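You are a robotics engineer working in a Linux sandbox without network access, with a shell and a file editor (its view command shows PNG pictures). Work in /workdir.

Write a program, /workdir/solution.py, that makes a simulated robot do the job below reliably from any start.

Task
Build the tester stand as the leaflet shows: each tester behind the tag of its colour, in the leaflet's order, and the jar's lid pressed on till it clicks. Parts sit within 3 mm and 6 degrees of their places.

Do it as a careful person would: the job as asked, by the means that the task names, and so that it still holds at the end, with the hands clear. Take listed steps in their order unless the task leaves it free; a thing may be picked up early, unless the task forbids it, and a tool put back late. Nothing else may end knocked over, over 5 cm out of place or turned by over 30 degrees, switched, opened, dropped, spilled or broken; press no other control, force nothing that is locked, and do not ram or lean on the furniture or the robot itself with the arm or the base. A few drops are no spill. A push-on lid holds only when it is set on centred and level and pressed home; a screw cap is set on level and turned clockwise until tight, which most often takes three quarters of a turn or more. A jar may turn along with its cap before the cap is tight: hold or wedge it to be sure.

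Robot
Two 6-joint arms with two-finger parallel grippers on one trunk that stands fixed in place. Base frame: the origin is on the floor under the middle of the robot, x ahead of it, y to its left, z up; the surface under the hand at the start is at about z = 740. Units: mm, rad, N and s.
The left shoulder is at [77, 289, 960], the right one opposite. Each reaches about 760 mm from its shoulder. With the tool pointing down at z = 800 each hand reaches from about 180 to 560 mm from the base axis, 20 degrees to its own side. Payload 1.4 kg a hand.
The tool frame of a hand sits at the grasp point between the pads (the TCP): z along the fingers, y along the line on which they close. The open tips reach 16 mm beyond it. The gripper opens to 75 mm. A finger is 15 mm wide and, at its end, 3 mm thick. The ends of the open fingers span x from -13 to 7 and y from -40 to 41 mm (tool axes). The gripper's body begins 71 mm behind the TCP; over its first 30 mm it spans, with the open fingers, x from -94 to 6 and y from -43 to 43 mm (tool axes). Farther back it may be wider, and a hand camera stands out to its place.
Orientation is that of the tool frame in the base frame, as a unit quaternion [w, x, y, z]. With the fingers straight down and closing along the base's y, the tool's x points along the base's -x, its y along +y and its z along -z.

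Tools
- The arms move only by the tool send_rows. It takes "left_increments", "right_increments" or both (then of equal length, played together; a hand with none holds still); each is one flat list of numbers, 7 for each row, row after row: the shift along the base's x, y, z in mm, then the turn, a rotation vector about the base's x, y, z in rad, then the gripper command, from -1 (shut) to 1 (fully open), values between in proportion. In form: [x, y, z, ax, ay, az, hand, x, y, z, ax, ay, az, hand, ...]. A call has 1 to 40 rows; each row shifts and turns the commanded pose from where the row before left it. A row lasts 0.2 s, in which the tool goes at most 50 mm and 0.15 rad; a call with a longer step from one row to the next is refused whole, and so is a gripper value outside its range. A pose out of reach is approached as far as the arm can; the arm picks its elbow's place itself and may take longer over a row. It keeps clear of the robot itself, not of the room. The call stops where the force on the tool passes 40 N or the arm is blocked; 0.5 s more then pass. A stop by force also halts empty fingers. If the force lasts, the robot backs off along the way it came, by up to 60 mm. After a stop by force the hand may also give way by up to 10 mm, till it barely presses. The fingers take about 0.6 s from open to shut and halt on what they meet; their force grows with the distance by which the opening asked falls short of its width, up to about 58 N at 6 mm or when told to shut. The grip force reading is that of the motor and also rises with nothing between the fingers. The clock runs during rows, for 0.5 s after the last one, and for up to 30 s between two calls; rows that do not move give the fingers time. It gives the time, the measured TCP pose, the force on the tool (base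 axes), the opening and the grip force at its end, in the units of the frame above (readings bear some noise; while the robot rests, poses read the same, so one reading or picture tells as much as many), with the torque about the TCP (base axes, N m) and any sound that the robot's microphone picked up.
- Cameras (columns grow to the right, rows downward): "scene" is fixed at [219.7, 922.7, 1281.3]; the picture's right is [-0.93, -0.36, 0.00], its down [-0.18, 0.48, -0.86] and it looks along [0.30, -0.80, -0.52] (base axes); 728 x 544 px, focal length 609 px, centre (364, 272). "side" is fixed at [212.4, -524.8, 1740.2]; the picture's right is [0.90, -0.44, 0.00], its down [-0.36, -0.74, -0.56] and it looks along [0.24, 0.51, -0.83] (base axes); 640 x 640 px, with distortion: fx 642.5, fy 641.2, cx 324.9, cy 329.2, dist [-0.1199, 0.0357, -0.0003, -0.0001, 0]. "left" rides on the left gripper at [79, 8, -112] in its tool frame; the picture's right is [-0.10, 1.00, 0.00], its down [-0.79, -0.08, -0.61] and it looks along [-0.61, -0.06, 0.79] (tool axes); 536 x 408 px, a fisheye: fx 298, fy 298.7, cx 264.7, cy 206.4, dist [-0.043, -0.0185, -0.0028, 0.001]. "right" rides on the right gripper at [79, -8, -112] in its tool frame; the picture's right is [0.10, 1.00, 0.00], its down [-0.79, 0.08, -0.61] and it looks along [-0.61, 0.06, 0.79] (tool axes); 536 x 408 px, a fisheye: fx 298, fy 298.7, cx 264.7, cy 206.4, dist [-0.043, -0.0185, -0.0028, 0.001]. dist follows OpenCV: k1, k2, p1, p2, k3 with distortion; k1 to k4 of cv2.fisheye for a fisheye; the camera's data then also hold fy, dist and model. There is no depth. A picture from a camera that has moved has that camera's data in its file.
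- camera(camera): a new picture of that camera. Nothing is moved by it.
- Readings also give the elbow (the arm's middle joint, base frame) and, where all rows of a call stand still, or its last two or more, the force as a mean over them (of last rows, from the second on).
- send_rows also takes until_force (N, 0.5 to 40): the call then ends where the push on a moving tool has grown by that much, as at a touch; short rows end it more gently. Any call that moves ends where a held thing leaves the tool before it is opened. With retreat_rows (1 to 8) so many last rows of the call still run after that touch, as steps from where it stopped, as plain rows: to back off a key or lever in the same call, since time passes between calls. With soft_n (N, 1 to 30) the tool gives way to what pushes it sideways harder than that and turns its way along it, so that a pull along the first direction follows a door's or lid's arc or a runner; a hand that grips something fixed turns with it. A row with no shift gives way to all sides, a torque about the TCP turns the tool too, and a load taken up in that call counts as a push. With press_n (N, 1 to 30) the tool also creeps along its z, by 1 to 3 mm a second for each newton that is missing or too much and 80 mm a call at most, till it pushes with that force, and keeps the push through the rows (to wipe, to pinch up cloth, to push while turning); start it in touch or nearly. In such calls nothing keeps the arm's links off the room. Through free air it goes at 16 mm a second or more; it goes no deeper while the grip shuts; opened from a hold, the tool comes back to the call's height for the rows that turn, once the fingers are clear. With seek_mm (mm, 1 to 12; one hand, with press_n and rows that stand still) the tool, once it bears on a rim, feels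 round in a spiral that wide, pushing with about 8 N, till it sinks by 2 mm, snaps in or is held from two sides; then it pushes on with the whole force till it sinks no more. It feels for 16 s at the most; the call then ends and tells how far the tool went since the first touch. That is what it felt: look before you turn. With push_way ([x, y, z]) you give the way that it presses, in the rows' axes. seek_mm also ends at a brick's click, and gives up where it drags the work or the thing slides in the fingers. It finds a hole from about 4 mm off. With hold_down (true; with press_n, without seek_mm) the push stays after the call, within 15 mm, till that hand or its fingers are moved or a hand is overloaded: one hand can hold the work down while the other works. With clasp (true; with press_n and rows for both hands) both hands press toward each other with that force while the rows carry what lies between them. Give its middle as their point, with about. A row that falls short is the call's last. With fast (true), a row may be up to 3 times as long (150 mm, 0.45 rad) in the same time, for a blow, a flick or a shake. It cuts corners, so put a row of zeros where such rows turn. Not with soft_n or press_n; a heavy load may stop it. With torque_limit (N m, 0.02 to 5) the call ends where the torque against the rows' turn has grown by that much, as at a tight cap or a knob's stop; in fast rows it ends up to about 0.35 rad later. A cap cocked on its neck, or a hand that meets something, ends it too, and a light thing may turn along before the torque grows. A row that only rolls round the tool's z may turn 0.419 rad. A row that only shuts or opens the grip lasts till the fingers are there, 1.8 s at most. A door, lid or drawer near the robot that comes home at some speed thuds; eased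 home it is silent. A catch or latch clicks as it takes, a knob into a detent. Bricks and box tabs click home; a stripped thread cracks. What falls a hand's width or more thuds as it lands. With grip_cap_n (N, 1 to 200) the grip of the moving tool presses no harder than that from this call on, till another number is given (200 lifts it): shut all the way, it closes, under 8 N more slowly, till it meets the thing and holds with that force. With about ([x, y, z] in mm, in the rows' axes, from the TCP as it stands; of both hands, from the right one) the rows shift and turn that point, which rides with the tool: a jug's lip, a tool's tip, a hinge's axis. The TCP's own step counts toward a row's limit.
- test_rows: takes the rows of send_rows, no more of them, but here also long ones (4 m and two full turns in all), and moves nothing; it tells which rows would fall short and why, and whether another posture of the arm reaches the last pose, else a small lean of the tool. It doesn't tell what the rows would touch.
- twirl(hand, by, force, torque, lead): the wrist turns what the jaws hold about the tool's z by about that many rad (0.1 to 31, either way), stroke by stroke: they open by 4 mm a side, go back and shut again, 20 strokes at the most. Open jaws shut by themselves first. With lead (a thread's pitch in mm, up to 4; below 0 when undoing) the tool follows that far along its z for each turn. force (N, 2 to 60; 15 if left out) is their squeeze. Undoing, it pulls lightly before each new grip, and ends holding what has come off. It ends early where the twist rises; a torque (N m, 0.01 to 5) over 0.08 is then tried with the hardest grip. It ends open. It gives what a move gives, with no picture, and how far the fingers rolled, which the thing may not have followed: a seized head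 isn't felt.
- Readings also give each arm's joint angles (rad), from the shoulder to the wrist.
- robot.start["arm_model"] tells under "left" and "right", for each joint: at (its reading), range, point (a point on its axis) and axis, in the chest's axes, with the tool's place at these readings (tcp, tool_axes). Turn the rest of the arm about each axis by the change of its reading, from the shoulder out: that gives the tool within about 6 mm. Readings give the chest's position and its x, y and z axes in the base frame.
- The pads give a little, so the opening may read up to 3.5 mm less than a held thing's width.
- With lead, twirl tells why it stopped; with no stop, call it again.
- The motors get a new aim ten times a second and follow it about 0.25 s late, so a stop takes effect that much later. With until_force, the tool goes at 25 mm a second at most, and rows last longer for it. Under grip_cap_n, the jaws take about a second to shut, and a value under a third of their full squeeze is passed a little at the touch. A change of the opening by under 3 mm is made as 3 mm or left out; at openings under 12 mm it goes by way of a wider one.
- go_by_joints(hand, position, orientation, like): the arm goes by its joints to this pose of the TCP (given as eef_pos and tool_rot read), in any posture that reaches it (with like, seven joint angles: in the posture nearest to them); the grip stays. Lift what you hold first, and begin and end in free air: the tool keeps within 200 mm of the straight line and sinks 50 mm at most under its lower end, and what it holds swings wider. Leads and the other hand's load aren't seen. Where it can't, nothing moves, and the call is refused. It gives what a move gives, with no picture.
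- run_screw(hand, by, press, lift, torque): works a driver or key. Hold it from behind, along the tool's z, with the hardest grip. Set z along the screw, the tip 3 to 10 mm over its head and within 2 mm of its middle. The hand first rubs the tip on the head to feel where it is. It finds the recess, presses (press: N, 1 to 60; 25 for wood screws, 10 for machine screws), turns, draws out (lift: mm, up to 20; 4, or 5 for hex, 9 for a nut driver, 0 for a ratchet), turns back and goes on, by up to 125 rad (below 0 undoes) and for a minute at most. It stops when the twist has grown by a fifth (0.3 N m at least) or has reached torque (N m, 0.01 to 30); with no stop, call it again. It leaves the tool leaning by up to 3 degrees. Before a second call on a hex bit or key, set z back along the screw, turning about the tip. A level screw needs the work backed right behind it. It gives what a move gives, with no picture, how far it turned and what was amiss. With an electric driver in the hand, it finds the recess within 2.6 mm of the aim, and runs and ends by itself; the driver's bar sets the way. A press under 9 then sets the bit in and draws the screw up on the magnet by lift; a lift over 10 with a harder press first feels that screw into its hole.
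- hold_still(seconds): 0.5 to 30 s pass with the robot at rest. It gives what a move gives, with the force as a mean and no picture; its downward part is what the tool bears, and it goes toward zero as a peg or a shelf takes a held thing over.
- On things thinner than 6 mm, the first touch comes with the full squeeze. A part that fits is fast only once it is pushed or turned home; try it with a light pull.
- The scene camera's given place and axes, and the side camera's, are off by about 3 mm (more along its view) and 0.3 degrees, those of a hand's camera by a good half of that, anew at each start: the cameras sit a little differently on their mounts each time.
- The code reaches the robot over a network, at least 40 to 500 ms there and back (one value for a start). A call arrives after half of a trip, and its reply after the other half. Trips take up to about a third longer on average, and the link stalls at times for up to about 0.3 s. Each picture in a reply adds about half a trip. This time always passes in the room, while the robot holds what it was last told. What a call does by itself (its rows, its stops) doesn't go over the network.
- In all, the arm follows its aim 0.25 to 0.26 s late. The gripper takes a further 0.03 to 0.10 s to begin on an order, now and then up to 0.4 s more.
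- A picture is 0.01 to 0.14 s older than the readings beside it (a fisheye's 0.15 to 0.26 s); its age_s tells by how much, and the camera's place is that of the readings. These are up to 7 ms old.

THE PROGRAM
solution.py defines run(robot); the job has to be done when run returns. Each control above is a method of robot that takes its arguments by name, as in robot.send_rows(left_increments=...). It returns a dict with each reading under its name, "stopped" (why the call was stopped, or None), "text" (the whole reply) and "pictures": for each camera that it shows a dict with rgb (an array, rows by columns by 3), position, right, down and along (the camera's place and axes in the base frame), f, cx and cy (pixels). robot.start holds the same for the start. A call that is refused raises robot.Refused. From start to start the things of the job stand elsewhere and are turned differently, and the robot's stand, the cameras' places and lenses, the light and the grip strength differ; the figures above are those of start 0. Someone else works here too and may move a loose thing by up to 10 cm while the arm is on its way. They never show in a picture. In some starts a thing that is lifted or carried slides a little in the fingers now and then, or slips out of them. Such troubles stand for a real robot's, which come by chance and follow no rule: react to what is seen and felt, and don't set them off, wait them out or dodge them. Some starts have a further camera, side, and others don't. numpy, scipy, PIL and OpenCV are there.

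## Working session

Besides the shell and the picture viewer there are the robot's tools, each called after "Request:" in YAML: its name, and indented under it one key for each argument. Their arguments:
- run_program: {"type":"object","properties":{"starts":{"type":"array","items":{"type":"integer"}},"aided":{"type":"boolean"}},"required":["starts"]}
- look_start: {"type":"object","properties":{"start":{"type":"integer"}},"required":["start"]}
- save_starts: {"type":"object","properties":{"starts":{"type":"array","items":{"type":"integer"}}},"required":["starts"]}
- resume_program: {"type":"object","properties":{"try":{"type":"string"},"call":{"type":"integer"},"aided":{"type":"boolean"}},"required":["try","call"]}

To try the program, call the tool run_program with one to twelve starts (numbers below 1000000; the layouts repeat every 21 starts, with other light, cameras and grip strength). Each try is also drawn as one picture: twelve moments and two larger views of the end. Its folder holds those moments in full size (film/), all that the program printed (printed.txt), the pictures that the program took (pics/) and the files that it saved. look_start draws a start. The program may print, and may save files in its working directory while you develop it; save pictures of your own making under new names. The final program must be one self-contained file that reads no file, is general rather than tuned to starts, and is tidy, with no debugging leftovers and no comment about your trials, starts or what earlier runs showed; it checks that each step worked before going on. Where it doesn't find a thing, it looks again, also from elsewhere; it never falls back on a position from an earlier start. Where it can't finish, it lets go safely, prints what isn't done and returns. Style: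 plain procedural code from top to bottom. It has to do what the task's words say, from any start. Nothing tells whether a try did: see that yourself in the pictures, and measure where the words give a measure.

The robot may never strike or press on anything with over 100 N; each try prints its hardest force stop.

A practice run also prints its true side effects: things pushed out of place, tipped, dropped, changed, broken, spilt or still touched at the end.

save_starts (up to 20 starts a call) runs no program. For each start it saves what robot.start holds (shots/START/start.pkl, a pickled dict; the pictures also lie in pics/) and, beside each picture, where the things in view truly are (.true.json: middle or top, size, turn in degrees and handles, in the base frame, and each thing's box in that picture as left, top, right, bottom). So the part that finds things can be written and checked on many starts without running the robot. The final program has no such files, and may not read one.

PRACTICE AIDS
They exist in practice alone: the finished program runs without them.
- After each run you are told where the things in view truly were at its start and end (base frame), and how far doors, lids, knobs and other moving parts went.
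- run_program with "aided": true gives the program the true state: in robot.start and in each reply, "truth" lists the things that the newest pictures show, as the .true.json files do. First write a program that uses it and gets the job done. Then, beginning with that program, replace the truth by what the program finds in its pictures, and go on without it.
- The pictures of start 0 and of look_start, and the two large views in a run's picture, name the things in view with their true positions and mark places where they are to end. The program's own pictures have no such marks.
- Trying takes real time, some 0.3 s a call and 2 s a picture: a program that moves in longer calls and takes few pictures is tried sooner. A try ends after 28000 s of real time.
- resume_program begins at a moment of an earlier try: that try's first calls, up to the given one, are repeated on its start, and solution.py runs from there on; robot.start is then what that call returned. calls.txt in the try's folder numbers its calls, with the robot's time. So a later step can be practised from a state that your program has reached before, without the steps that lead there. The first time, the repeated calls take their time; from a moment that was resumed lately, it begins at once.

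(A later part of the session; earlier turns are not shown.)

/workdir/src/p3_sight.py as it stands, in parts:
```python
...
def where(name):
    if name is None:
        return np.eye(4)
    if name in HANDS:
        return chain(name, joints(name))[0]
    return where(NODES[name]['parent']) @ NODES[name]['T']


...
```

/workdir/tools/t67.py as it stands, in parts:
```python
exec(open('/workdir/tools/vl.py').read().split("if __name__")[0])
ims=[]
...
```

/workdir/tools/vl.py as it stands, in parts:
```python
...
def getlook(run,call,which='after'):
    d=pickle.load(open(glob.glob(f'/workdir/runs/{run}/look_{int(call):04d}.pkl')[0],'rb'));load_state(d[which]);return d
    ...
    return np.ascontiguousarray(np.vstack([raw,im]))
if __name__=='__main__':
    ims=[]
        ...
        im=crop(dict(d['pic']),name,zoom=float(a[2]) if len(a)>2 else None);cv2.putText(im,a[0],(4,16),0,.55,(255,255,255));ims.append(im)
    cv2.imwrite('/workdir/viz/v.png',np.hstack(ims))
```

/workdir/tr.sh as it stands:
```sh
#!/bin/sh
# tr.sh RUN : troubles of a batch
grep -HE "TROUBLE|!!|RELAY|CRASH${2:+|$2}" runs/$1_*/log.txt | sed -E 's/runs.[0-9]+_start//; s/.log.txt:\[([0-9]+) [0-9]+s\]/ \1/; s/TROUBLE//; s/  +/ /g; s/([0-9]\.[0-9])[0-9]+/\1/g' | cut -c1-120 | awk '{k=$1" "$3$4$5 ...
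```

Request:
run_program:
  starts: [88,89,90,91,92,93,94,95,96,97,98,99]

```text
start 88: the program ran to its end; ended at 1720 s after 846 calls; force stops 0; side effects: none; picture: runs/054_start88/film.png
truly, at the start (base frame, mm): pink stone plinth middle [544.0, 119.0, 750.0], turned 62.0 degrees; stepped side middle [614.0, 479.0, 825.0], turned 2.0 degrees; stepped side middle [657.0, 480.0, 825.0], turned 2.0 degrees; wooden step middle [292.0, 381.0, 748.0], turned 85.0 degrees; wooden step middle [509.0, 421.0, 754.0], turned -88.0 degrees; name board middle [571.0, 423.0, 778.0], turned -88.0 degrees; red scent tag middle [485.0, -169.0, 763.0], turned -88.0 degrees; red tester middle [601.0, -236.0, 784.0], turned -88.0 degrees; orange scent tag middle [490.0, -309.0, 763.0], turned -88.0 degrees; orange tester middle [659.0, -164.0, 784.0], turned -88.0 degrees; yellow scent tag middle [445.0, -171.0, 763.0], turned -88.0 degrees; yellow tester middle [661.0, -234.0, 784.0], turned -88.0 degrees; green scent tag middle [487.0, -239.0, 763.0], turned -88.0 degrees; green tester middle [604.0, -306.0, 784.0], turned -88.0 degrees; blue scent tag middle [450.0, -311.0, 763.0], turned -88.0 degrees; blue tester middle [664.0, -304.0, 784.0], turned -88.0 degrees
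truly, at the end (base frame, mm): pink stone plinth middle [403.0, 73.0, 750.0], turned -52.0 degrees; stepped side middle [483.0, 15.0, 825.0], turned -52.0 degrees; stepped side middle [367.0, 165.0, 825.0], turned -52.0 degrees; wooden step middle [398.0, 68.0, 798.0], turned -52.0 degrees; wooden step middle [437.0, 99.0, 832.0], turned -52.0 degrees; name board middle [464.0, 121.0, 905.0], turned -52.0 degrees; red scent tag middle [389.0, 135.0, 846.0], turned -52.0 degrees; red tester middle [407.0, 149.0, 864.0], turned -55.0 degrees; orange scent tag middle [425.0, 89.0, 846.0], turned -52.0 degrees; orange tester middle [443.0, 104.0, 864.0], turned -66.0 degrees; yellow scent tag middle [460.0, 44.0, 846.0], turned -52.0 degrees; yellow tester middle [479.0, 58.0, 864.0], turned -55.0 degrees; green scent tag middle [349.0, 104.0, 812.0], turned 128.0 degrees; green tester middle [367.0, 117.0, 830.0], turned -34.0 degrees; blue scent tag middle [385.0, 58.0, 812.0], turned -52.0 degrees; blue tester middle [403.0, 72.0, 830.0], turned -41.0 degrees
Trying again, as the fingers missed the plinth.
Trying again, as the step 1 slipped out of the fingers.
Trying again, as the step 1 slipped out of the fingers.
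Trying again, as the step 1 is not where it was.
Trying again, as the tag green slipped out of the fingers.
Trying again, as the tag green slipped out of the fingers.
Trying again, as the fingers missed the tag green.
Trying again, as the fingers missed the tag green.
Trying again, as the tag green has shifted.
The tester stand is built.

start 89: the program ran to its end; ended at 1261 s after 663 calls; force stops 0; side effects: none; picture: runs/054_start89/film.png
truly, at the start (base frame, mm): pink stone plinth middle [499.0, 75.0, 750.0], turned -137.0 degrees; stepped side middle [596.0, 457.0, 825.0], turned 5.0 degrees; stepped side middle [638.0, 460.0, 825.0], turned 5.0 degrees; wooden step middle [418.0, 387.0, 754.0], turned -85.0 degrees; wooden step middle [493.0, 393.0, 754.0], turned -85.0 degrees; name board middle [555.0, 398.0, 778.0], turned -85.0 degrees; red scent tag middle [465.0, -155.0, 763.0], turned -90.0 degrees; red tester middle [579.0, -225.0, 784.0], turned -90.0 degrees; orange scent tag middle [465.0, -295.0, 763.0], turned -90.0 degrees; orange tester middle [639.0, -155.0, 784.0], turned -90.0 degrees; yellow scent tag middle [425.0, -155.0, 763.0], turned -90.0 degrees; yellow tester middle [639.0, -225.0, 784.0], turned -90.0 degrees; green scent tag middle [465.0, -225.0, 763.0], turned -90.0 degrees; green tester middle [579.0, -295.0, 784.0], turned -90.0 degrees; blue scent tag middle [425.0, -295.0, 763.0], turned -90.0 degrees; blue tester middle [639.0, -295.0, 784.0], turned -90.0 degrees
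truly, at the end (base frame, mm): pink stone plinth middle [386.0, 86.0, 750.0], turned -37.0 degrees; stepped side middle [478.0, 51.0, 825.0], turned -37.0 degrees; stepped side middle [328.0, 166.0, 825.0], turned -37.0 degrees; wooden step middle [412.0, 120.0, 832.0], turned -37.0 degrees; wooden step middle [381.0, 81.0, 798.0], turned -37.0 degrees; name board middle [433.0, 148.0, 905.0], turned -38.0 degrees; red scent tag middle [356.0, 143.0, 846.0], turned -37.0 degrees; red tester middle [371.0, 161.0, 864.0], turned -43.0 degrees; orange scent tag middle [402.0, 108.0, 846.0], turned -37.0 degrees; orange tester middle [417.0, 126.0, 864.0], turned -54.0 degrees; yellow scent tag middle [449.0, 73.0, 846.0], turned -37.0 degrees; yellow tester middle [463.0, 92.0, 864.0], turned -41.0 degrees; green scent tag middle [325.0, 104.0, 812.0], turned -37.0 degrees; green tester middle [340.0, 122.0, 830.0], turned -34.0 degrees; blue scent tag middle [372.0, 68.0, 812.0], turned -37.0 degrees; blue tester middle [386.0, 87.0, 830.0], turned -41.0 degrees
The tester stand is built.

start 90: the program ran to its end; ended at 1157 s after 678 calls; force stops 0; side effects: none; picture: runs/054_start90/film.png
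truly, at the start (base frame, mm): pink stone plinth middle [506.0, 126.0, 750.0], turned 36.0 degrees; stepped side middle [616.0, 504.0, 825.0], turned 2.0 degrees; stepped side middle [659.0, 506.0, 825.0], turned 2.0 degrees; wooden step middle [315.0, 421.0, 748.0], turned -99.0 degrees; wooden step middle [511.0, 444.0, 754.0], turned -88.0 degrees; name board middle [573.0, 447.0, 778.0], turned -88.0 degrees; red scent tag middle [503.0, -164.0, 763.0], turned -91.0 degrees; red tester middle [616.0, -235.0, 784.0], turned -91.0 degrees; orange scent tag middle [501.0, -304.0, 763.0], turned -91.0 degrees; orange tester middle [677.0, -166.0, 784.0], turned -91.0 degrees; yellow scent tag middle [463.0, -163.0, 763.0], turned -91.0 degrees; yellow tester middle [676.0, -236.0, 784.0], turned -91.0 degrees; green scent tag middle [502.0, -234.0, 763.0], turned -91.0 degrees; green tester middle [615.0, -305.0, 784.0], turned -91.0 degrees; blue scent tag middle [461.0, -303.0, 763.0], turned -91.0 degrees; blue tester middle [675.0, -306.0, 784.0], turned -91.0 degrees
truly, at the end (base frame, mm): pink stone plinth middle [412.0, 109.0, 750.0], turned -38.0 degrees; stepped side middle [504.0, 73.0, 825.0], turned -38.0 degrees; stepped side middle [354.0, 189.0, 825.0], turned -38.0 degrees; wooden step middle [408.0, 103.0, 798.0], turned -37.0 degrees; wooden step middle [439.0, 143.0, 832.0], turned -38.0 degrees; name board middle [459.0, 171.0, 905.0], turned -38.0 degrees; red scent tag middle [383.0, 166.0, 846.0], turned -38.0 degrees; red tester middle [397.0, 185.0, 864.0], turned -49.0 degrees; orange scent tag middle [429.0, 131.0, 846.0], turned -38.0 degrees; orange tester middle [444.0, 149.0, 864.0], turned -53.0 degrees; yellow scent tag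 middle [475.0, 95.0, 846.0], turned -38.0 degrees; yellow tester middle [489.0, 114.0, 864.0], turned -54.0 degrees; green scent tag middle [352.0, 126.0, 812.0], turned -37.0 degrees; green tester middle [366.0, 144.0, 830.0], turned -34.0 degrees; blue scent tag middle [399.0, 91.0, 812.0], turned -37.0 degrees; blue tester middle [413.0, 109.0, 830.0], turned -38.0 degrees
Trying again, as the lid slipped out of the fingers.
The tester stand is built.

start 91: the program ran to its end; ended at 1493 s after 738 calls; force stops 0; side effects: none; picture: runs/054_start91/film.png
truly, at the start (base frame, mm): pink stone plinth middle [472.0, 35.0, 750.0], turned 121.0 degrees; stepped side middle [582.0, 401.0, 825.0], turned 4.0 degrees; stepped side middle [625.0, 404.0, 825.0], turned 4.0 degrees; wooden step middle [404.0, 332.0, 754.0], turned -86.0 degrees; wooden step middle [479.0, 338.0, 754.0], turned -86.0 degrees; name board middle [541.0, 342.0, 778.0], turned -86.0 degrees; red scent tag middle [485.0, -230.0, 763.0], turned -93.0 degrees; red tester middle [594.0, -306.0, 784.0], turned -93.0 degrees; orange scent tag middle [476.0, -370.0, 763.0], turned -93.0 degrees; orange tester middle [658.0, -240.0, 784.0], turned -93.0 degrees; yellow scent tag middle [445.0, -227.0, 763.0], turned -93.0 degrees; yellow tester middle [654.0, -310.0, 784.0], turned -93.0 degrees; green scent tag middle [480.0, -300.0, 763.0], turned -93.0 degrees; green tester middle [590.0, -376.0, 784.0], turned -93.0 degrees; blue scent tag middle [436.0, -367.0, 763.0], turned -93.0 degrees; blue tester middle [650.0, -380.0, 784.0], turned -93.0 degrees
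truly, at the end (base frame, mm): pink stone plinth middle [411.0, 13.0, 750.0], turned -37.0 degrees; stepped side middle [503.0, -22.0, 825.0], turned -37.0 degrees; stepped side middle [352.0, 92.0, 825.0], turned -37.0 degrees; wooden step middle [437.0, 46.0, 832.0], turned -37.0 degrees; wooden step middle [406.0, 7.0, 798.0], turned -37.0 degrees; name board middle [458.0, 75.0, 905.0], turned -37.0 degrees; red scent tag middle [381.0, 69.0, 846.0], turned -37.0 degrees; red tester middle [395.0, 87.0, 864.0], turned -44.0 degrees; orange scent tag middle [427.0, 34.0, 846.0], turned -37.0 degrees; orange tester middle [441.0, 52.0, 864.0], turned -45.0 degrees; yellow scent tag middle [473.0, -1.0, 846.0], turned -37.0 degrees; yellow tester middle [488.0, 17.0, 864.0], turned -42.0 degrees; green scent tag middle [350.0, 29.0, 812.0], turned -37.0 degrees; green tester middle [364.0, 48.0, 830.0], turned -35.0 degrees; blue scent tag middle [396.0, -6.0, 812.0], turned -37.0 degrees; blue tester middle [410.0, 13.0, 830.0], turned -41.0 degrees
The tester stand is built.

start 92: the program ran to its end; ended at 1625 s after 789 calls; force stops 0; side effects: none; picture: runs/054_start92/film.png
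truly, at the start (base frame, mm): pink stone plinth middle [536.0, 120.0, 750.0], turned 100.0 degrees; stepped side middle [617.0, 469.0, 825.0], turned -4.0 degrees; stepped side middle [660.0, 466.0, 825.0], turned -4.0 degrees; wooden step middle [430.0, 427.0, 754.0], turned -94.0 degrees; wooden step middle [506.0, 422.0, 754.0], turned -94.0 degrees; name board middle [568.0, 417.0, 778.0], turned -94.0 degrees; red scent tag middle [476.0, -118.0, 763.0], turned -91.0 degrees; red tester middle [589.0, -190.0, 784.0], turned -91.0 degrees; orange scent tag middle [474.0, -257.0, 763.0], turned -91.0 degrees; orange tester middle [650.0, -121.0, 784.0], turned -91.0 degrees; yellow scent tag middle [436.0, -117.0, 763.0], turned -91.0 degrees; yellow tester middle [649.0, -191.0, 784.0], turned -91.0 degrees; green scent tag middle [475.0, -188.0, 763.0], turned -91.0 degrees; green tester middle [588.0, -259.0, 784.0], turned -91.0 degrees; blue scent tag middle [434.0, -257.0, 763.0], turned -91.0 degrees; blue tester middle [648.0, -261.0, 784.0], turned -91.0 degrees
truly, at the end (base frame, mm): pink stone plinth middle [391.0, 120.0, 750.0], turned -38.0 degrees; stepped side middle [483.0, 84.0, 825.0], turned -38.0 degrees; stepped side middle [333.0, 201.0, 825.0], turned -38.0 degrees; wooden step middle [417.0, 155.0, 832.0], turned -38.0 degrees; wooden step middle [386.0, 115.0, 798.0], turned -38.0 degrees; name board middle [438.0, 183.0, 905.0], turned -38.0 degrees; red scent tag middle [361.0, 178.0, 846.0], turned -38.0 degrees; red tester middle [376.0, 196.0, 864.0], turned -45.0 degrees; orange scent tag middle [407.0, 142.0, 846.0], turned -38.0 degrees; orange tester middle [422.0, 161.0, 864.0], turned -56.0 degrees; yellow scent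 tag middle [453.0, 107.0, 846.0], turned -38.0 degrees; yellow tester middle [468.0, 125.0, 864.0], turned -55.0 degrees; green scent tag middle [331.0, 137.0, 812.0], turned -38.0 degrees; green tester middle [344.0, 156.0, 830.0], turned -38.0 degrees; blue scent tag middle [377.0, 102.0, 812.0], turned -38.0 degrees; blue tester middle [391.0, 121.0, 830.0], turned -44.0 degrees
The tester stand is built.

start 93: the program ran to its end; ended at 1748 s after 681 calls; force stops 0; side effects: none; picture: runs/054_start93/film.png
truly, at the start (base frame, mm): pink stone plinth middle [527.0, 28.0, 750.0], turned -41.0 degrees; stepped side middle [583.0, 449.0, 825.0], turned 9.0 degrees; stepped side middle [625.0, 456.0, 825.0], turned 9.0 degrees; wooden step middle [410.0, 367.0, 754.0], turned -81.0 degrees; wooden step middle [485.0, 378.0, 754.0], turned -81.0 degrees; name board middle [547.0, 388.0, 778.0], turned -81.0 degrees; red scent tag middle [465.0, -205.0, 763.0], turned -90.0 degrees; red tester middle [579.0, -275.0, 784.0], turned -90.0 degrees; orange scent tag middle [465.0, -345.0, 763.0], turned -90.0 degrees; orange tester middle [639.0, -205.0, 784.0], turned -90.0 degrees; yellow scent tag middle [425.0, -205.0, 763.0], turned -90.0 degrees; yellow tester middle [639.0, -275.0, 784.0], turned -90.0 degrees; green scent tag middle [465.0, -275.0, 763.0], turned -90.0 degrees; green tester middle [579.0, -345.0, 784.0], turned -90.0 degrees; blue scent tag middle [425.0, -345.0, 763.0], turned -90.0 degrees; blue tester middle [639.0, -345.0, 784.0], turned -90.0 degrees
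truly, at the end (base frame, mm): pink stone plinth middle [408.0, 51.0, 750.0], turned -36.0 degrees; stepped side middle [502.0, 19.0, 825.0], turned -36.0 degrees; stepped side middle [347.0, 129.0, 825.0], turned -36.0 degrees; wooden step middle [403.0, 45.0, 798.0], turned -36.0 degrees; wooden step middle [433.0, 87.0, 832.0], turned -35.0 degrees; name board middle [453.0, 115.0, 905.0], turned -36.0 degrees; red scent tag middle [376.0, 107.0, 846.0], turned -35.0 degrees; red tester middle [390.0, 126.0, 864.0], turned -41.0 degrees; orange scent tag middle [424.0, 74.0, 846.0], turned -35.0 degrees; orange tester middle [437.0, 93.0, 864.0], turned -42.0 degrees; yellow scent tag middle [471.0, 40.0, 846.0], turned -36.0 degrees; yellow tester middle [484.0, 59.0, 864.0], turned -43.0 degrees; green scent tag middle [347.0, 66.0, 812.0], turned -36.0 degrees; green tester middle [360.0, 85.0, 830.0], turned -31.0 degrees; blue scent tag middle [394.0, 33.0, 812.0], turned -36.0 degrees; blue tester middle [407.0, 51.0, 830.0], turned -40.0 degrees
Trying again, as the cup slipped out of the fingers.
Trying again, as the cup is not where it was.
Stopped, as the cup cannot be found. Not done: cup, jar, lid, last check.

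start 94: the program ran to its end; ended at 1206 s after 657 calls; force stops 0; side effects: none; picture: runs/054_start94/film.png
truly, at the start (base frame, mm): pink stone plinth middle [485.0, 118.0, 750.0], turned -2.0 degrees; stepped side middle [621.0, 481.0, 825.0], turned 2.0 degrees; stepped side middle [664.0, 483.0, 825.0], turned 2.0 degrees; wooden step middle [441.0, 419.0, 754.0], turned -88.0 degrees; wooden step middle [516.0, 422.0, 754.0], turned -88.0 degrees; name board middle [578.0, 425.0, 778.0], turned -88.0 degrees; red scent tag middle [469.0, -136.0, 763.0], turned -91.0 degrees; red tester middle [582.0, -208.0, 784.0], turned -91.0 degrees; orange scent tag middle [467.0, -276.0, 763.0], turned -91.0 degrees; orange tester middle [643.0, -139.0, 784.0], turned -91.0 degrees; yellow scent tag middle [429.0, -135.0, 763.0], turned -91.0 degrees; yellow tester middle [642.0, -209.0, 784.0], turned -91.0 degrees; green scent tag middle [468.0, -206.0, 763.0], turned -91.0 degrees; green tester middle [581.0, -278.0, 784.0], turned -91.0 degrees; blue scent tag middle [427.0, -275.0, 763.0], turned -91.0 degrees; blue tester middle [641.0, -279.0, 784.0], turned -91.0 degrees
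truly, at the end (base frame, mm): pink stone plinth middle [387.0, 97.0, 750.0], turned -38.0 degrees; stepped side middle [479.0, 61.0, 825.0], turned -38.0 degrees; stepped side middle [329.0, 178.0, 825.0], turned -38.0 degrees; wooden step middle [414.0, 132.0, 832.0], turned -38.0 degrees; wooden step middle [382.0, 92.0, 798.0], turned -38.0 degrees; name board middle [435.0, 159.0, 905.0], turned -38.0 degrees; red scent tag middle [358.0, 155.0, 846.0], turned -38.0 degrees; red tester middle [372.0, 173.0, 864.0], turned -46.0 degrees; orange scent tag middle [404.0, 119.0, 846.0], turned -38.0 degrees; orange tester middle [418.0, 138.0, 864.0], turned -56.0 degrees; yellow scent tag middle [449.0, 83.0, 846.0], turned -38.0 degrees; yellow tester middle [463.0, 101.0, 864.0], turned -44.0 degrees; green scent tag middle [326.0, 115.0, 812.0], turned -38.0 degrees; green tester middle [341.0, 133.0, 830.0], turned -37.0 degrees; blue scent tag middle [372.0, 79.0, 812.0], turned -38.0 degrees; blue tester middle [386.0, 98.0, 830.0], turned -43.0 degrees
The tester stand is built.

start 95: the program ran to its end; ended at 1197 s after 652 calls; force stops 0; side effects: none; picture: runs/054_start95/film.png
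truly, at the start (base frame, mm): pink stone plinth middle [542.0, 142.0, 750.0], turned -96.0 degrees; stepped side middle [620.0, 476.0, 825.0], turned -3.0 degrees; stepped side middle [663.0, 474.0, 825.0], turned -3.0 degrees; wooden step middle [307.0, 339.0, 748.0], turned -69.0 degrees; wooden step middle [475.0, 415.0, 754.0], turned -83.0 degrees; name board middle [572.0, 423.0, 778.0], turned -93.0 degrees; red scent tag middle [469.0, -129.0, 763.0], turned -91.0 degrees; red tester middle [582.0, -202.0, 784.0], turned -91.0 degrees; orange scent tag middle [466.0, -269.0, 763.0], turned -91.0 degrees; orange tester middle [643.0, -133.0, 784.0], turned -91.0 degrees; yellow scent tag middle [429.0, -129.0, 763.0], turned -91.0 degrees; yellow tester middle [642.0, -203.0, 784.0], turned -91.0 degrees; green scent tag middle [468.0, -199.0, 763.0], turned -91.0 degrees; green tester middle [580.0, -272.0, 784.0], turned -91.0 degrees; blue scent tag middle [426.0, -269.0, 763.0], turned -91.0 degrees; blue tester middle [640.0, -273.0, 784.0], turned -91.0 degrees
truly, at the end (base frame, mm): pink stone plinth middle [399.0, 109.0, 750.0], turned -49.0 degrees; stepped side middle [483.0, 56.0, 825.0], turned -49.0 degrees; stepped side middle [358.0, 199.0, 825.0], turned -49.0 degrees; wooden step middle [431.0, 137.0, 832.0], turned -49.0 degrees; wooden step middle [394.0, 105.0, 798.0], turned -49.0 degrees; name board middle [458.0, 161.0, 905.0], turned -49.0 degrees; red scent tag middle [381.0, 170.0, 846.0], turned -49.0 degrees; red tester middle [399.0, 186.0, 864.0], turned -59.0 degrees; orange scent tag middle [419.0, 127.0, 846.0], turned -49.0 degrees; orange tester middle [437.0, 142.0, 864.0], turned -70.0 degrees; yellow scent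 tag middle [457.0, 83.0, 846.0], turned -49.0 degrees; yellow tester middle [474.0, 98.0, 864.0], turned -56.0 degrees; green scent tag middle [344.0, 137.0, 812.0], turned -49.0 degrees; green tester middle [361.0, 153.0, 830.0], turned -40.0 degrees; blue scent tag middle [382.0, 94.0, 812.0], turned -49.0 degrees; blue tester middle [400.0, 110.0, 830.0], turned -44.0 degrees
Trying again, as the tag purple has slid in the fingers.
Trying again, as the tag purple has slid in the fingers.
Trying again, as the tag purple has slid in the fingers.
Trying again, as the left hand was stopped on its way.
The tester stand is built.

start 96: the program ran to its end; ended at 1207 s after 681 calls; force stops 0; side effects: none; picture: runs/054_start96/film.png
truly, at the start (base frame, mm): pink stone plinth middle [479.0, 122.0, 750.0], turned -58.0 degrees; stepped side middle [578.0, 504.0, 825.0], turned -4.0 degrees; stepped side middle [620.0, 501.0, 825.0], turned -4.0 degrees; wooden step middle [391.0, 462.0, 754.0], turned -94.0 degrees; wooden step middle [467.0, 456.0, 754.0], turned -94.0 degrees; name board middle [529.0, 452.0, 778.0], turned -94.0 degrees; red scent tag middle [484.0, -121.0, 763.0], turned -91.0 degrees; red tester middle [596.0, -194.0, 784.0], turned -91.0 degrees; orange scent tag middle [481.0, -261.0, 763.0], turned -91.0 degrees; orange tester middle [658.0, -125.0, 784.0], turned -91.0 degrees; yellow scent tag middle [444.0, -121.0, 763.0], turned -91.0 degrees; yellow tester middle [656.0, -195.0, 784.0], turned -91.0 degrees; green scent tag middle [482.0, -191.0, 763.0], turned -91.0 degrees; green tester middle [595.0, -264.0, 784.0], turned -91.0 degrees; blue scent tag middle [441.0, -261.0, 763.0], turned -91.0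 degrees; blue tester middle [655.0, -265.0, 784.0], turned -91.0 degrees
truly, at the end (base frame, mm): pink stone plinth middle [411.0, 120.0, 750.0], turned -39.0 degrees; stepped side middle [502.0, 83.0, 825.0], turned -39.0 degrees; stepped side middle [354.0, 202.0, 825.0], turned -39.0 degrees; wooden step middle [405.0, 115.0, 798.0], turned -39.0 degrees; wooden step middle [437.0, 154.0, 832.0], turned -39.0 degrees; name board middle [459.0, 181.0, 905.0], turned -39.0 degrees; red scent tag middle [383.0, 179.0, 846.0], turned -39.0 degrees; red tester middle [397.0, 197.0, 864.0], turned -47.0 degrees; orange scent tag middle [427.0, 141.0, 846.0], turned -39.0 degrees; orange tester middle [442.0, 160.0, 864.0], turned -57.0 degrees; yellow scent tag middle [473.0, 106.0, 846.0], turned -39.0 degrees; yellow tester middle [487.0, 124.0, 864.0], turned -45.0 degrees; green scent tag middle [350.0, 139.0, 812.0], turned -39.0 degrees; green tester middle [365.0, 157.0, 830.0], turned -39.0 degrees; blue scent tag middle [395.0, 102.0, 812.0], turned -39.0 degrees; blue tester middle [410.0, 121.0, 830.0], turned -43.0 degrees
Trying again, as the fingers missed the plinth.
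The tester stand is built.

start 97: the program ran to its end; ended at 1281 s after 727 calls; force stops 0; side effects: none; picture: runs/054_start97/film.png
truly, at the start (base frame, mm): pink stone plinth middle [481.0, 27.0, 750.0], turned 179.0 degrees; stepped side middle [633.0, 417.0, 825.0], turned 0.0 degrees; stepped side middle [676.0, 417.0, 825.0], turned 0.0 degrees; wooden step middle [291.0, 267.0, 748.0], turned 105.0 degrees; wooden step middle [526.0, 363.0, 754.0], turned -90.0 degrees; name board middle [588.0, 362.0, 778.0], turned -90.0 degrees; red scent tag middle [475.0, -214.0, 763.0], turned -92.0 degrees; red tester middle [586.0, -289.0, 784.0], turned -92.0 degrees; orange scent tag middle [469.0, -354.0, 763.0], turned -92.0 degrees; orange tester middle [648.0, -221.0, 784.0], turned -92.0 degrees; yellow scent tag middle [435.0, -213.0, 763.0], turned -92.0 degrees; yellow tester middle [646.0, -291.0, 784.0], turned -92.0 degrees; green scent tag middle [472.0, -284.0, 763.0], turned -92.0 degrees; green tester middle [583.0, -359.0, 784.0], turned -92.0 degrees; blue scent tag middle [429.0, -353.0, 763.0], turned -92.0 degrees; blue tester middle [643.0, -361.0, 784.0], turned -92.0 degrees
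truly, at the end (base frame, mm): pink stone plinth middle [418.0, 28.0, 750.0], turned -56.0 degrees; stepped side middle [494.0, -35.0, 825.0], turned -56.0 degrees; stepped side middle [387.0, 122.0, 825.0], turned -56.0 degrees; wooden step middle [453.0, 52.0, 832.0], turned -56.0 degrees; wooden step middle [412.0, 24.0, 798.0], turned -56.0 degrees; name board middle [482.0, 72.0, 905.0], turned -56.0 degrees; red scent tag middle [407.0, 91.0, 846.0], turned -56.0 degrees; red tester middle [427.0, 104.0, 864.0], turned -58.0 degrees; orange scent tag middle [440.0, 43.0, 846.0], turned -56.0 degrees; orange tester middle [460.0, 56.0, 864.0], turned -70.0 degrees; yellow scent tag middle [473.0, -5.0, 846.0], turned -56.0 degrees; yellow tester middle [492.0, 9.0, 864.0], turned -58.0 degrees; green scent tag middle [366.0, 62.0, 812.0], turned -56.0 degrees; green tester middle [385.0, 76.0, 830.0], turned -35.0 degrees; blue scent tag middle [398.0, 14.0, 812.0], turned -56.0 degrees; blue tester middle [418.0, 28.0, 830.0], turned -44.0 degrees
The tester stand is built.

start 98: the program ran to its end; ended at 1468 s after 715 calls; force stops 0; side effects: none; picture: runs/054_start98/film.png
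truly, at the start (base frame, mm): pink stone plinth middle [557.0, 97.0, 750.0], turned -170.0 degrees; stepped side middle [610.0, 440.0, 825.0], turned 0.0 degrees; stepped side middle [653.0, 440.0, 825.0], turned 0.0 degrees; wooden step middle [309.0, 270.0, 748.0], turned 87.0 degrees; wooden step middle [503.0, 385.0, 754.0], turned -90.0 degrees; name board middle [565.0, 385.0, 778.0], turned -90.0 degrees; red scent tag middle [469.0, -157.0, 763.0], turned -92.0 degrees; red tester middle [581.0, -230.0, 784.0], turned -92.0 degrees; orange scent tag middle [464.0, -296.0, 763.0], turned -92.0 degrees; orange tester middle [643.0, -162.0, 784.0], turned -92.0 degrees; yellow scent tag middle [429.0, -155.0, 763.0], turned -92.0 degrees; yellow tester middle [640.0, -232.0, 784.0], turned -92.0 degrees; green scent tag middle [467.0, -226.0, 763.0], turned -92.0 degrees; green tester middle [578.0, -300.0, 784.0], turned -92.0 degrees; blue scent tag middle [424.0, -295.0, 763.0], turned -92.0 degrees; blue tester middle [638.0, -302.0, 784.0], turned -92.0 degrees
truly, at the end (base frame, mm): pink stone plinth middle [406.0, 70.0, 750.0], turned -49.0 degrees; stepped side middle [489.0, 17.0, 825.0], turned -49.0 degrees; stepped side middle [364.0, 160.0, 825.0], turned -49.0 degrees; wooden step middle [401.0, 65.0, 798.0], turned -49.0 degrees; wooden step middle [438.0, 98.0, 832.0], turned -49.0 degrees; name board middle [464.0, 122.0, 905.0], turned -49.0 degrees; red scent tag middle [387.0, 131.0, 846.0], turned -49.0 degrees; red tester middle [405.0, 147.0, 864.0], turned -59.0 degrees; orange scent tag middle [426.0, 88.0, 846.0], turned -49.0 degrees; orange tester middle [443.0, 103.0, 864.0], turned -56.0 degrees; yellow scent tag middle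 [464.0, 44.0, 846.0], turned -49.0 degrees; yellow tester middle [482.0, 59.0, 864.0], turned -57.0 degrees; green scent tag middle [350.0, 99.0, 812.0], turned -49.0 degrees; green tester middle [367.0, 113.0, 830.0], turned -39.0 degrees; blue scent tag middle [388.0, 55.0, 812.0], turned -49.0 degrees; blue tester middle [406.0, 70.0, 830.0], turned -44.0 degrees
Trying again, as the plinth is not where it was.
The tester stand is built.

start 99: the program ran to its end; ended at 1334 s after 666 calls; force stops 0; side effects: none; picture: runs/054_start99/film.png
truly, at the start (base frame, mm): pink stone plinth middle [497.0, 123.0, 750.0], turned -92.0 degrees; stepped side middle [623.0, 492.0, 825.0], turned 1.0 degrees; stepped side middle [666.0, 493.0, 825.0], turned 1.0 degrees; wooden step middle [442.0, 433.0, 754.0], turned -89.0 degrees; wooden step middle [518.0, 435.0, 754.0], turned -89.0 degrees; name board middle [580.0, 436.0, 778.0], turned -89.0 degrees; red scent tag middle [481.0, -107.0, 763.0], turned -93.0 degrees; red tester middle [591.0, -183.0, 784.0], turned -93.0 degrees; orange scent tag middle [473.0, -247.0, 763.0], turned -93.0 degrees; orange tester middle [655.0, -116.0, 784.0], turned -93.0 degrees; yellow scent tag middle [441.0, -105.0, 763.0], turned -93.0 degrees; yellow tester middle [651.0, -186.0, 784.0], turned -93.0 degrees; green scent tag middle [477.0, -177.0, 763.0], turned -93.0 degrees; green tester middle [587.0, -253.0, 784.0], turned -93.0 degrees; blue scent tag middle [433.0, -245.0, 763.0], turned -93.0 degrees; blue tester middle [647.0, -256.0, 784.0], turned -93.0 degrees
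truly, at the end (base frame, mm): pink stone plinth middle [396.0, 127.0, 750.0], turned -55.0 degrees; stepped side middle [473.0, 66.0, 825.0], turned -55.0 degrees; stepped side middle [363.0, 221.0, 825.0], turned -55.0 degrees; wooden step middle [390.0, 123.0, 798.0], turned -54.0 degrees; wooden step middle [431.0, 152.0, 832.0], turned -55.0 degrees; name board middle [459.0, 173.0, 905.0], turned -55.0 degrees; red scent tag middle [384.0, 190.0, 846.0], turned -55.0 degrees; red tester middle [403.0, 204.0, 864.0], turned -49.0 degrees; orange scent tag middle [418.0, 143.0, 846.0], turned -55.0 degrees; orange tester middle [437.0, 157.0, 864.0], turned -59.0 degrees; yellow scent tag middle [452.0, 96.0, 846.0], turned -55.0 degrees; yellow tester middle [471.0, 109.0, 864.0], turned -71.0 degrees; green scent tag middle [343.0, 160.0, 812.0], turned -54.0 degrees; green tester middle [362.0, 174.0, 830.0], turned -40.0 degrees; blue scent tag middle [377.0, 113.0, 812.0], turned -54.0 degrees; blue tester middle [396.0, 127.0, 830.0], turned -45.0 degrees
Trying again, as the tag purple has slid in the fingers.
Trying again, as the tag purple has slid in the fingers.
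Trying again, as the tag purple has slid in the fingers.
Trying again, as the tag purple has slid in the fingers.
The tester stand is built.
```

```bash
cd /workdir; ./tr.sh 054; sed -n '/cup slipped/,$p' runs/054_start93/log.txt | grep -v guess | cut -c1-160 | head -24; grep -B12 "cup slipped" runs/054_start93/log.txt | cut -c1-160
```

```text
88 61 the fingers missed the plinth
88 180 !! stopped in row 6 (left hand): the held thing left the tool; the commanded pose is now the measured one []
88 180 the step 1 slipped out of the fingers
88 200 !! stopped in row 6 (left hand): the held thing left the tool; the commanded pose is now the measured one []
88 200 the step 1 slipped out of the fingers
88 208 the step 1 is not where it was
88 409 !! stopped in row 11 (right hand): the held thing left the tool; the commanded pose is now the measured one []
88 409 the tag green slipped out of the fingers
88 429 !! stopped in row 10 (right hand): the held thing left the tool; the commanded pose is now the measured one []
88 429 the tag green slipped out of the fingers
88 449 the fingers missed the tag green
88 467 the tag green has shifted
90 638 !! stopped in row 5 (right hand): the held thing left the tool; the commanded pose is now the measured one []
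90 638 the lid slipped out of the fingers
93 27 !! None ["right hand out of reach, approached as far as the arm can: row 18 (row 18: the arm would meet the robot'
93 548 !! stopped in row 15 (left hand): the held thing left the tool; the commanded pose is now the measured one []
93 548 the cup slipped out of the fingers
93 601 the cup is not where it was
95 358 the tag purple has slid in the fingers
95 552 !! None ["left hand out of reach, approached as far as the arm can: row 7 (row 7: the arm can't take that pose fr
95 553 the left hand was stopped on its way
96 26 the fingers missed the plinth
98 95 the plinth is not where it was
99 366 the tag purple has slid in the fingers
[548 1368s] TROUBLE the cup slipped out of the fingers
[549 1375s] watch left -0.79 [266.68 353.81 946.17  29.96 132.25 -12.41] 2
[552 1380s] look left {'plinth': 0.83, 'left tray': 0.91, 'right tray': 0.88} 0.8s
[552 1400s] watch left -0.66 [282.18 174.22 949.72 -12.65 134.51   5.24] 1
[554 1407s] look left {'plinth': 0.82, 'left tray': 0.84, 'right tray': 0.76} 0.9s
[555 1411s] look scene {'plinth': 0.88, 'right tray': 0.78, 'left tray': 0.89} 1.0s
[556 1419s] look side {'plinth': 0.91, 'right tray': 0.91, 'left tray': 0.89} 0.8s
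[556 1432s] watch left -0.95 [268.87 160.25 946.75  -8.05 134.8    3.34] 4
[558 1438s] look left {'plinth': 0.84, 'left tray': 0.86, 'right tray': 0.84} 1.0s
[558 1439s] watch left -0.79 [276.39 175.68 951.09 -12.83 134.5    5.31] 3
[560 1442s] look left {'plinth': 0.82, 'left tray': 0.83, 'right tray': 0.81} 0.7s
[560 1442s] watch left -0.09 [ 221.41  182.32 1001.02   -5.32  149.92    1.42] 2
[562 1445s] look left {'plinth': 0.8, 'left tray': 0.84, 'right tray': 0.91} 0.7s
[562 1460s] watch left -0.3 [287.5   98.98 964.06 -35.15 131.21  14.56] 2
[564 1465s] look left {'plinth': 0.83, 'left tray': 0.9, 'right tray': 0.79} 0.8s
[564 1469s] watch left -0.07 [294.57 395.54 946.27  17.34 134.08  -7.18] 2
[566 1473s] look left {'plinth': 0.82, 'left tray': 0.87, 'right tray': 0.93} 0.7s
[566 1492s] watch left -0.05 [259.16 170.38 959.46 -10.39 134.67   4.3 ] 2
[568 1501s] look left {'plinth': 0.83, 'left tray': 0.92, 'right tray': 0.85} 0.9s
[568 1503s] watch left -0.2 [255.56 185.05 961.94 -14.76 134.34   6.11] 3
[570 1511s] look left {'plinth': 0.81, 'left tray': 0.92, 'right tray': 0.76} 0.8s
[570 1513s] watch left -1.12 [290.28 146.44 946.32  -5.86 134.9    2.43] 2
[572 1515s] look left {'plinth': 0.83, 'left tray': 0.92, 'right tray': 0.85} 0.9s
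[572 1528s] watch left -0.56 [436.29 511.34 906.44  57.8  124.55 -23.94] 2
[532 1331s] DONE tester purple [ 0.02  0.11  0.   -0.17  0.57 25.76] lean 0.1 None
[532 1331s] == checkpoint tester purple call 532
[532 1339s] ease 3.0
[532 1339s] PICK left cup [-2.3  -1.93 48.  ] 20.0 40 4.0
[534 1345s] look left {'left tray': 0.76, 'cup': 0.88} 0.5s
[537 1349s] look left {'left tray': 0.79, 'cup': 0.9} 0.4s
[540 1350s] over cup 0.7
[542 1354s] look left {'left tray': 0.74, 'cup': 0.93} 0.5s
[543 1355s] shut [ 1.04 -0.58  0.54  0.1   0.12 -0.13] 39.4
[545 1361s] watch right 0.39 [ 235.   -175.53  957.87  -85.78  111.04   35.53] 2
[548 1368s] !! stopped in row 15 (left hand): the held thing left the tool; the commanded pose is now the measured one []
[548 1368s] KEY heard thud
[548 1368s] TROUBLE the cup slipped out of the fingers
```

View /workdir/runs/054_start93/film.png

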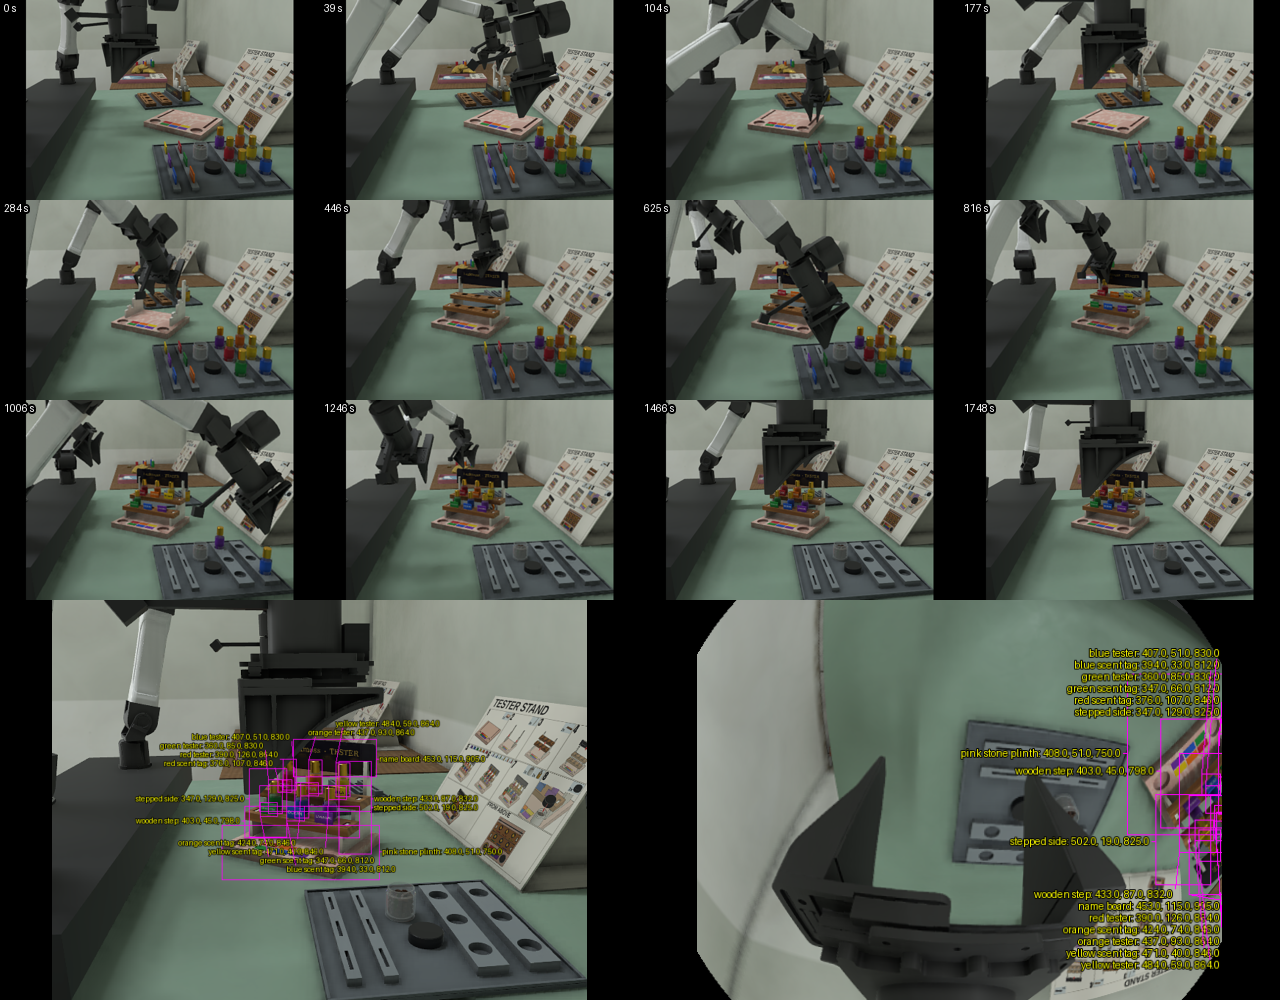

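```bash
cd /workdir && grep -E "REFOUND|PICK left cup|rescue|ease" runs/054_start93/log.txt | tail -6 | cut -c1-150; grep "guess cup" runs/054_start93/log.txt | awk '$(NF-2)>0.7' | cut -c1-90 | head -30; python - <<'EOF'
exec(open('/workdir/tools/vl.py').read().split("if __name__")[0])
ims=[]
for c in (552,554,556,560,564,566):
    d=getlook('054_start93',c);im=d['pic']['rgb'][...,::-1]
    if d['pic'].get('model')=='fisheye':im=im[::-1,::-1]
    im=cv2.resize((255*(im/255.)**.75).astype(np.uint8),(536,408));cv2.putText(im,str(c),(4,20),0,.7,(255,255,255),2);ims.append(im)
    if c==552:print(where('cup')[:3,3])
cv2.imwrite('/workdir/viz/v.png',np.vstack([np.hstack(ims[:3]),np.hstack(ims[3:])]))
EOF
```

```text
[576 1572s] REFOUND cup True [506. 236. 762.] 89.0 90.0 None
[576 1573s] ease -23.5
[576 1579s] rescue 17.1
[577 1582s] PICK left cup [-4.91  1.23 43.06] 45.0 38 0.0
[599 1617s] PICK left cup [-1.17 -2.76 48.  ] 10.0 40 0.0
[679 1998s] REFOUND cup False [463. 327. 786.] 0.0 -63.0 None
[12 141s]    guess cup [611. 339. 786.] 0.0 -0.0 0.97 78 90
[556 1429s]    guess cup [505. 199. 759.] 91.0 74.0 0.75 41 41
[556 1430s]    guess cup [503. 196. 756.] 90.0 -40.0 0.82 37 37
[556 1430s]    guess cup [505. 201. 761.] 96.0 67.0 0.72 41 41
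[556 1430s]    guess cup [508. 228. 760.] 89.0 75.0 0.75 48 48
[558 1438s]    guess cup [506. 198. 760.] 90.0 -6.0 0.86 28 54
[558 1438s]    guess cup [506. 198. 760.] 90.0 58.0 0.86 28 54
[558 1438s]    guess cup [505. 201. 761.] 92.0 38.0 0.73 29 53
[564 1465s]    guess cup [488. 224. 773.] 96.0 -112.0 0.97 13 50
[566 1486s]    guess cup [492. 215. 768.] 102.0 111.0 0.73 47 47
[572 1524s]    guess cup [485. 231. 772.] 75.0 100.0 0.77 39 51
[572 1524s]    guess cup [513. 220. 765.] 92.0 174.0 0.71 38 51
[574 1558s]    guess cup [502. 248. 767.] 88.0 87.0 0.72 56 56
[574 1559s]    guess cup [509. 229. 760.] 89.0 74.0 0.9 45 50
[576 1572s]    guess cup [510. 228. 760.] 90.0 65.0 0.87 30 46
[576 1572s]    guess cup [506. 236. 762.] 89.0 90.0 0.9 41 46
[605 1631s]    guess cup [484. 308. 772.] 101.0 138.0 0.72 77 77
[611 1649s]    guess cup [457. 323. 796.] 2.0 -63.0 0.84 53 53
[611 1649s]    guess cup [443. 309. 766.] 114.0 44.0 0.97 40 40
[611 1650s]    guess cup [443. 309. 766.] 111.0 44.0 0.97 41 41
[611 1650s]    guess cup [461. 326. 770.] 75.0 49.0 0.76 51 51
[611 1650s]    guess cup [442. 308. 768.] 88.0 165.0 0.73 44 44
[611 1650s]    guess cup [441. 307. 760.] 113.0 50.0 0.97 41 41
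[611 1650s]    guess cup [463. 329. 773.] 78.0 49.0 0.77 51 51
[617 1668s]    guess cup [481. 353. 770.] 103.0 -128.0 0.82 55 55
[617 1668s]    guess cup [481. 353. 770.] 102.0 -131.0 0.83 55 55
[617 1669s]    guess cup [482. 354. 768.] 103.0 -130.0 0.79 55 55
[617 1669s]    guess cup [481. 353. 770.] 102.0 -129.0 0.81 55 55
[627 1704s]    guess cup [474. 362. 769.] 100.0 -104.0 0.72 66 66
[627 1704s]    guess cup [473. 360. 771.] 101.0 -111.0 0.73 64 64
[ 483.91  259.03 1011.95]
```

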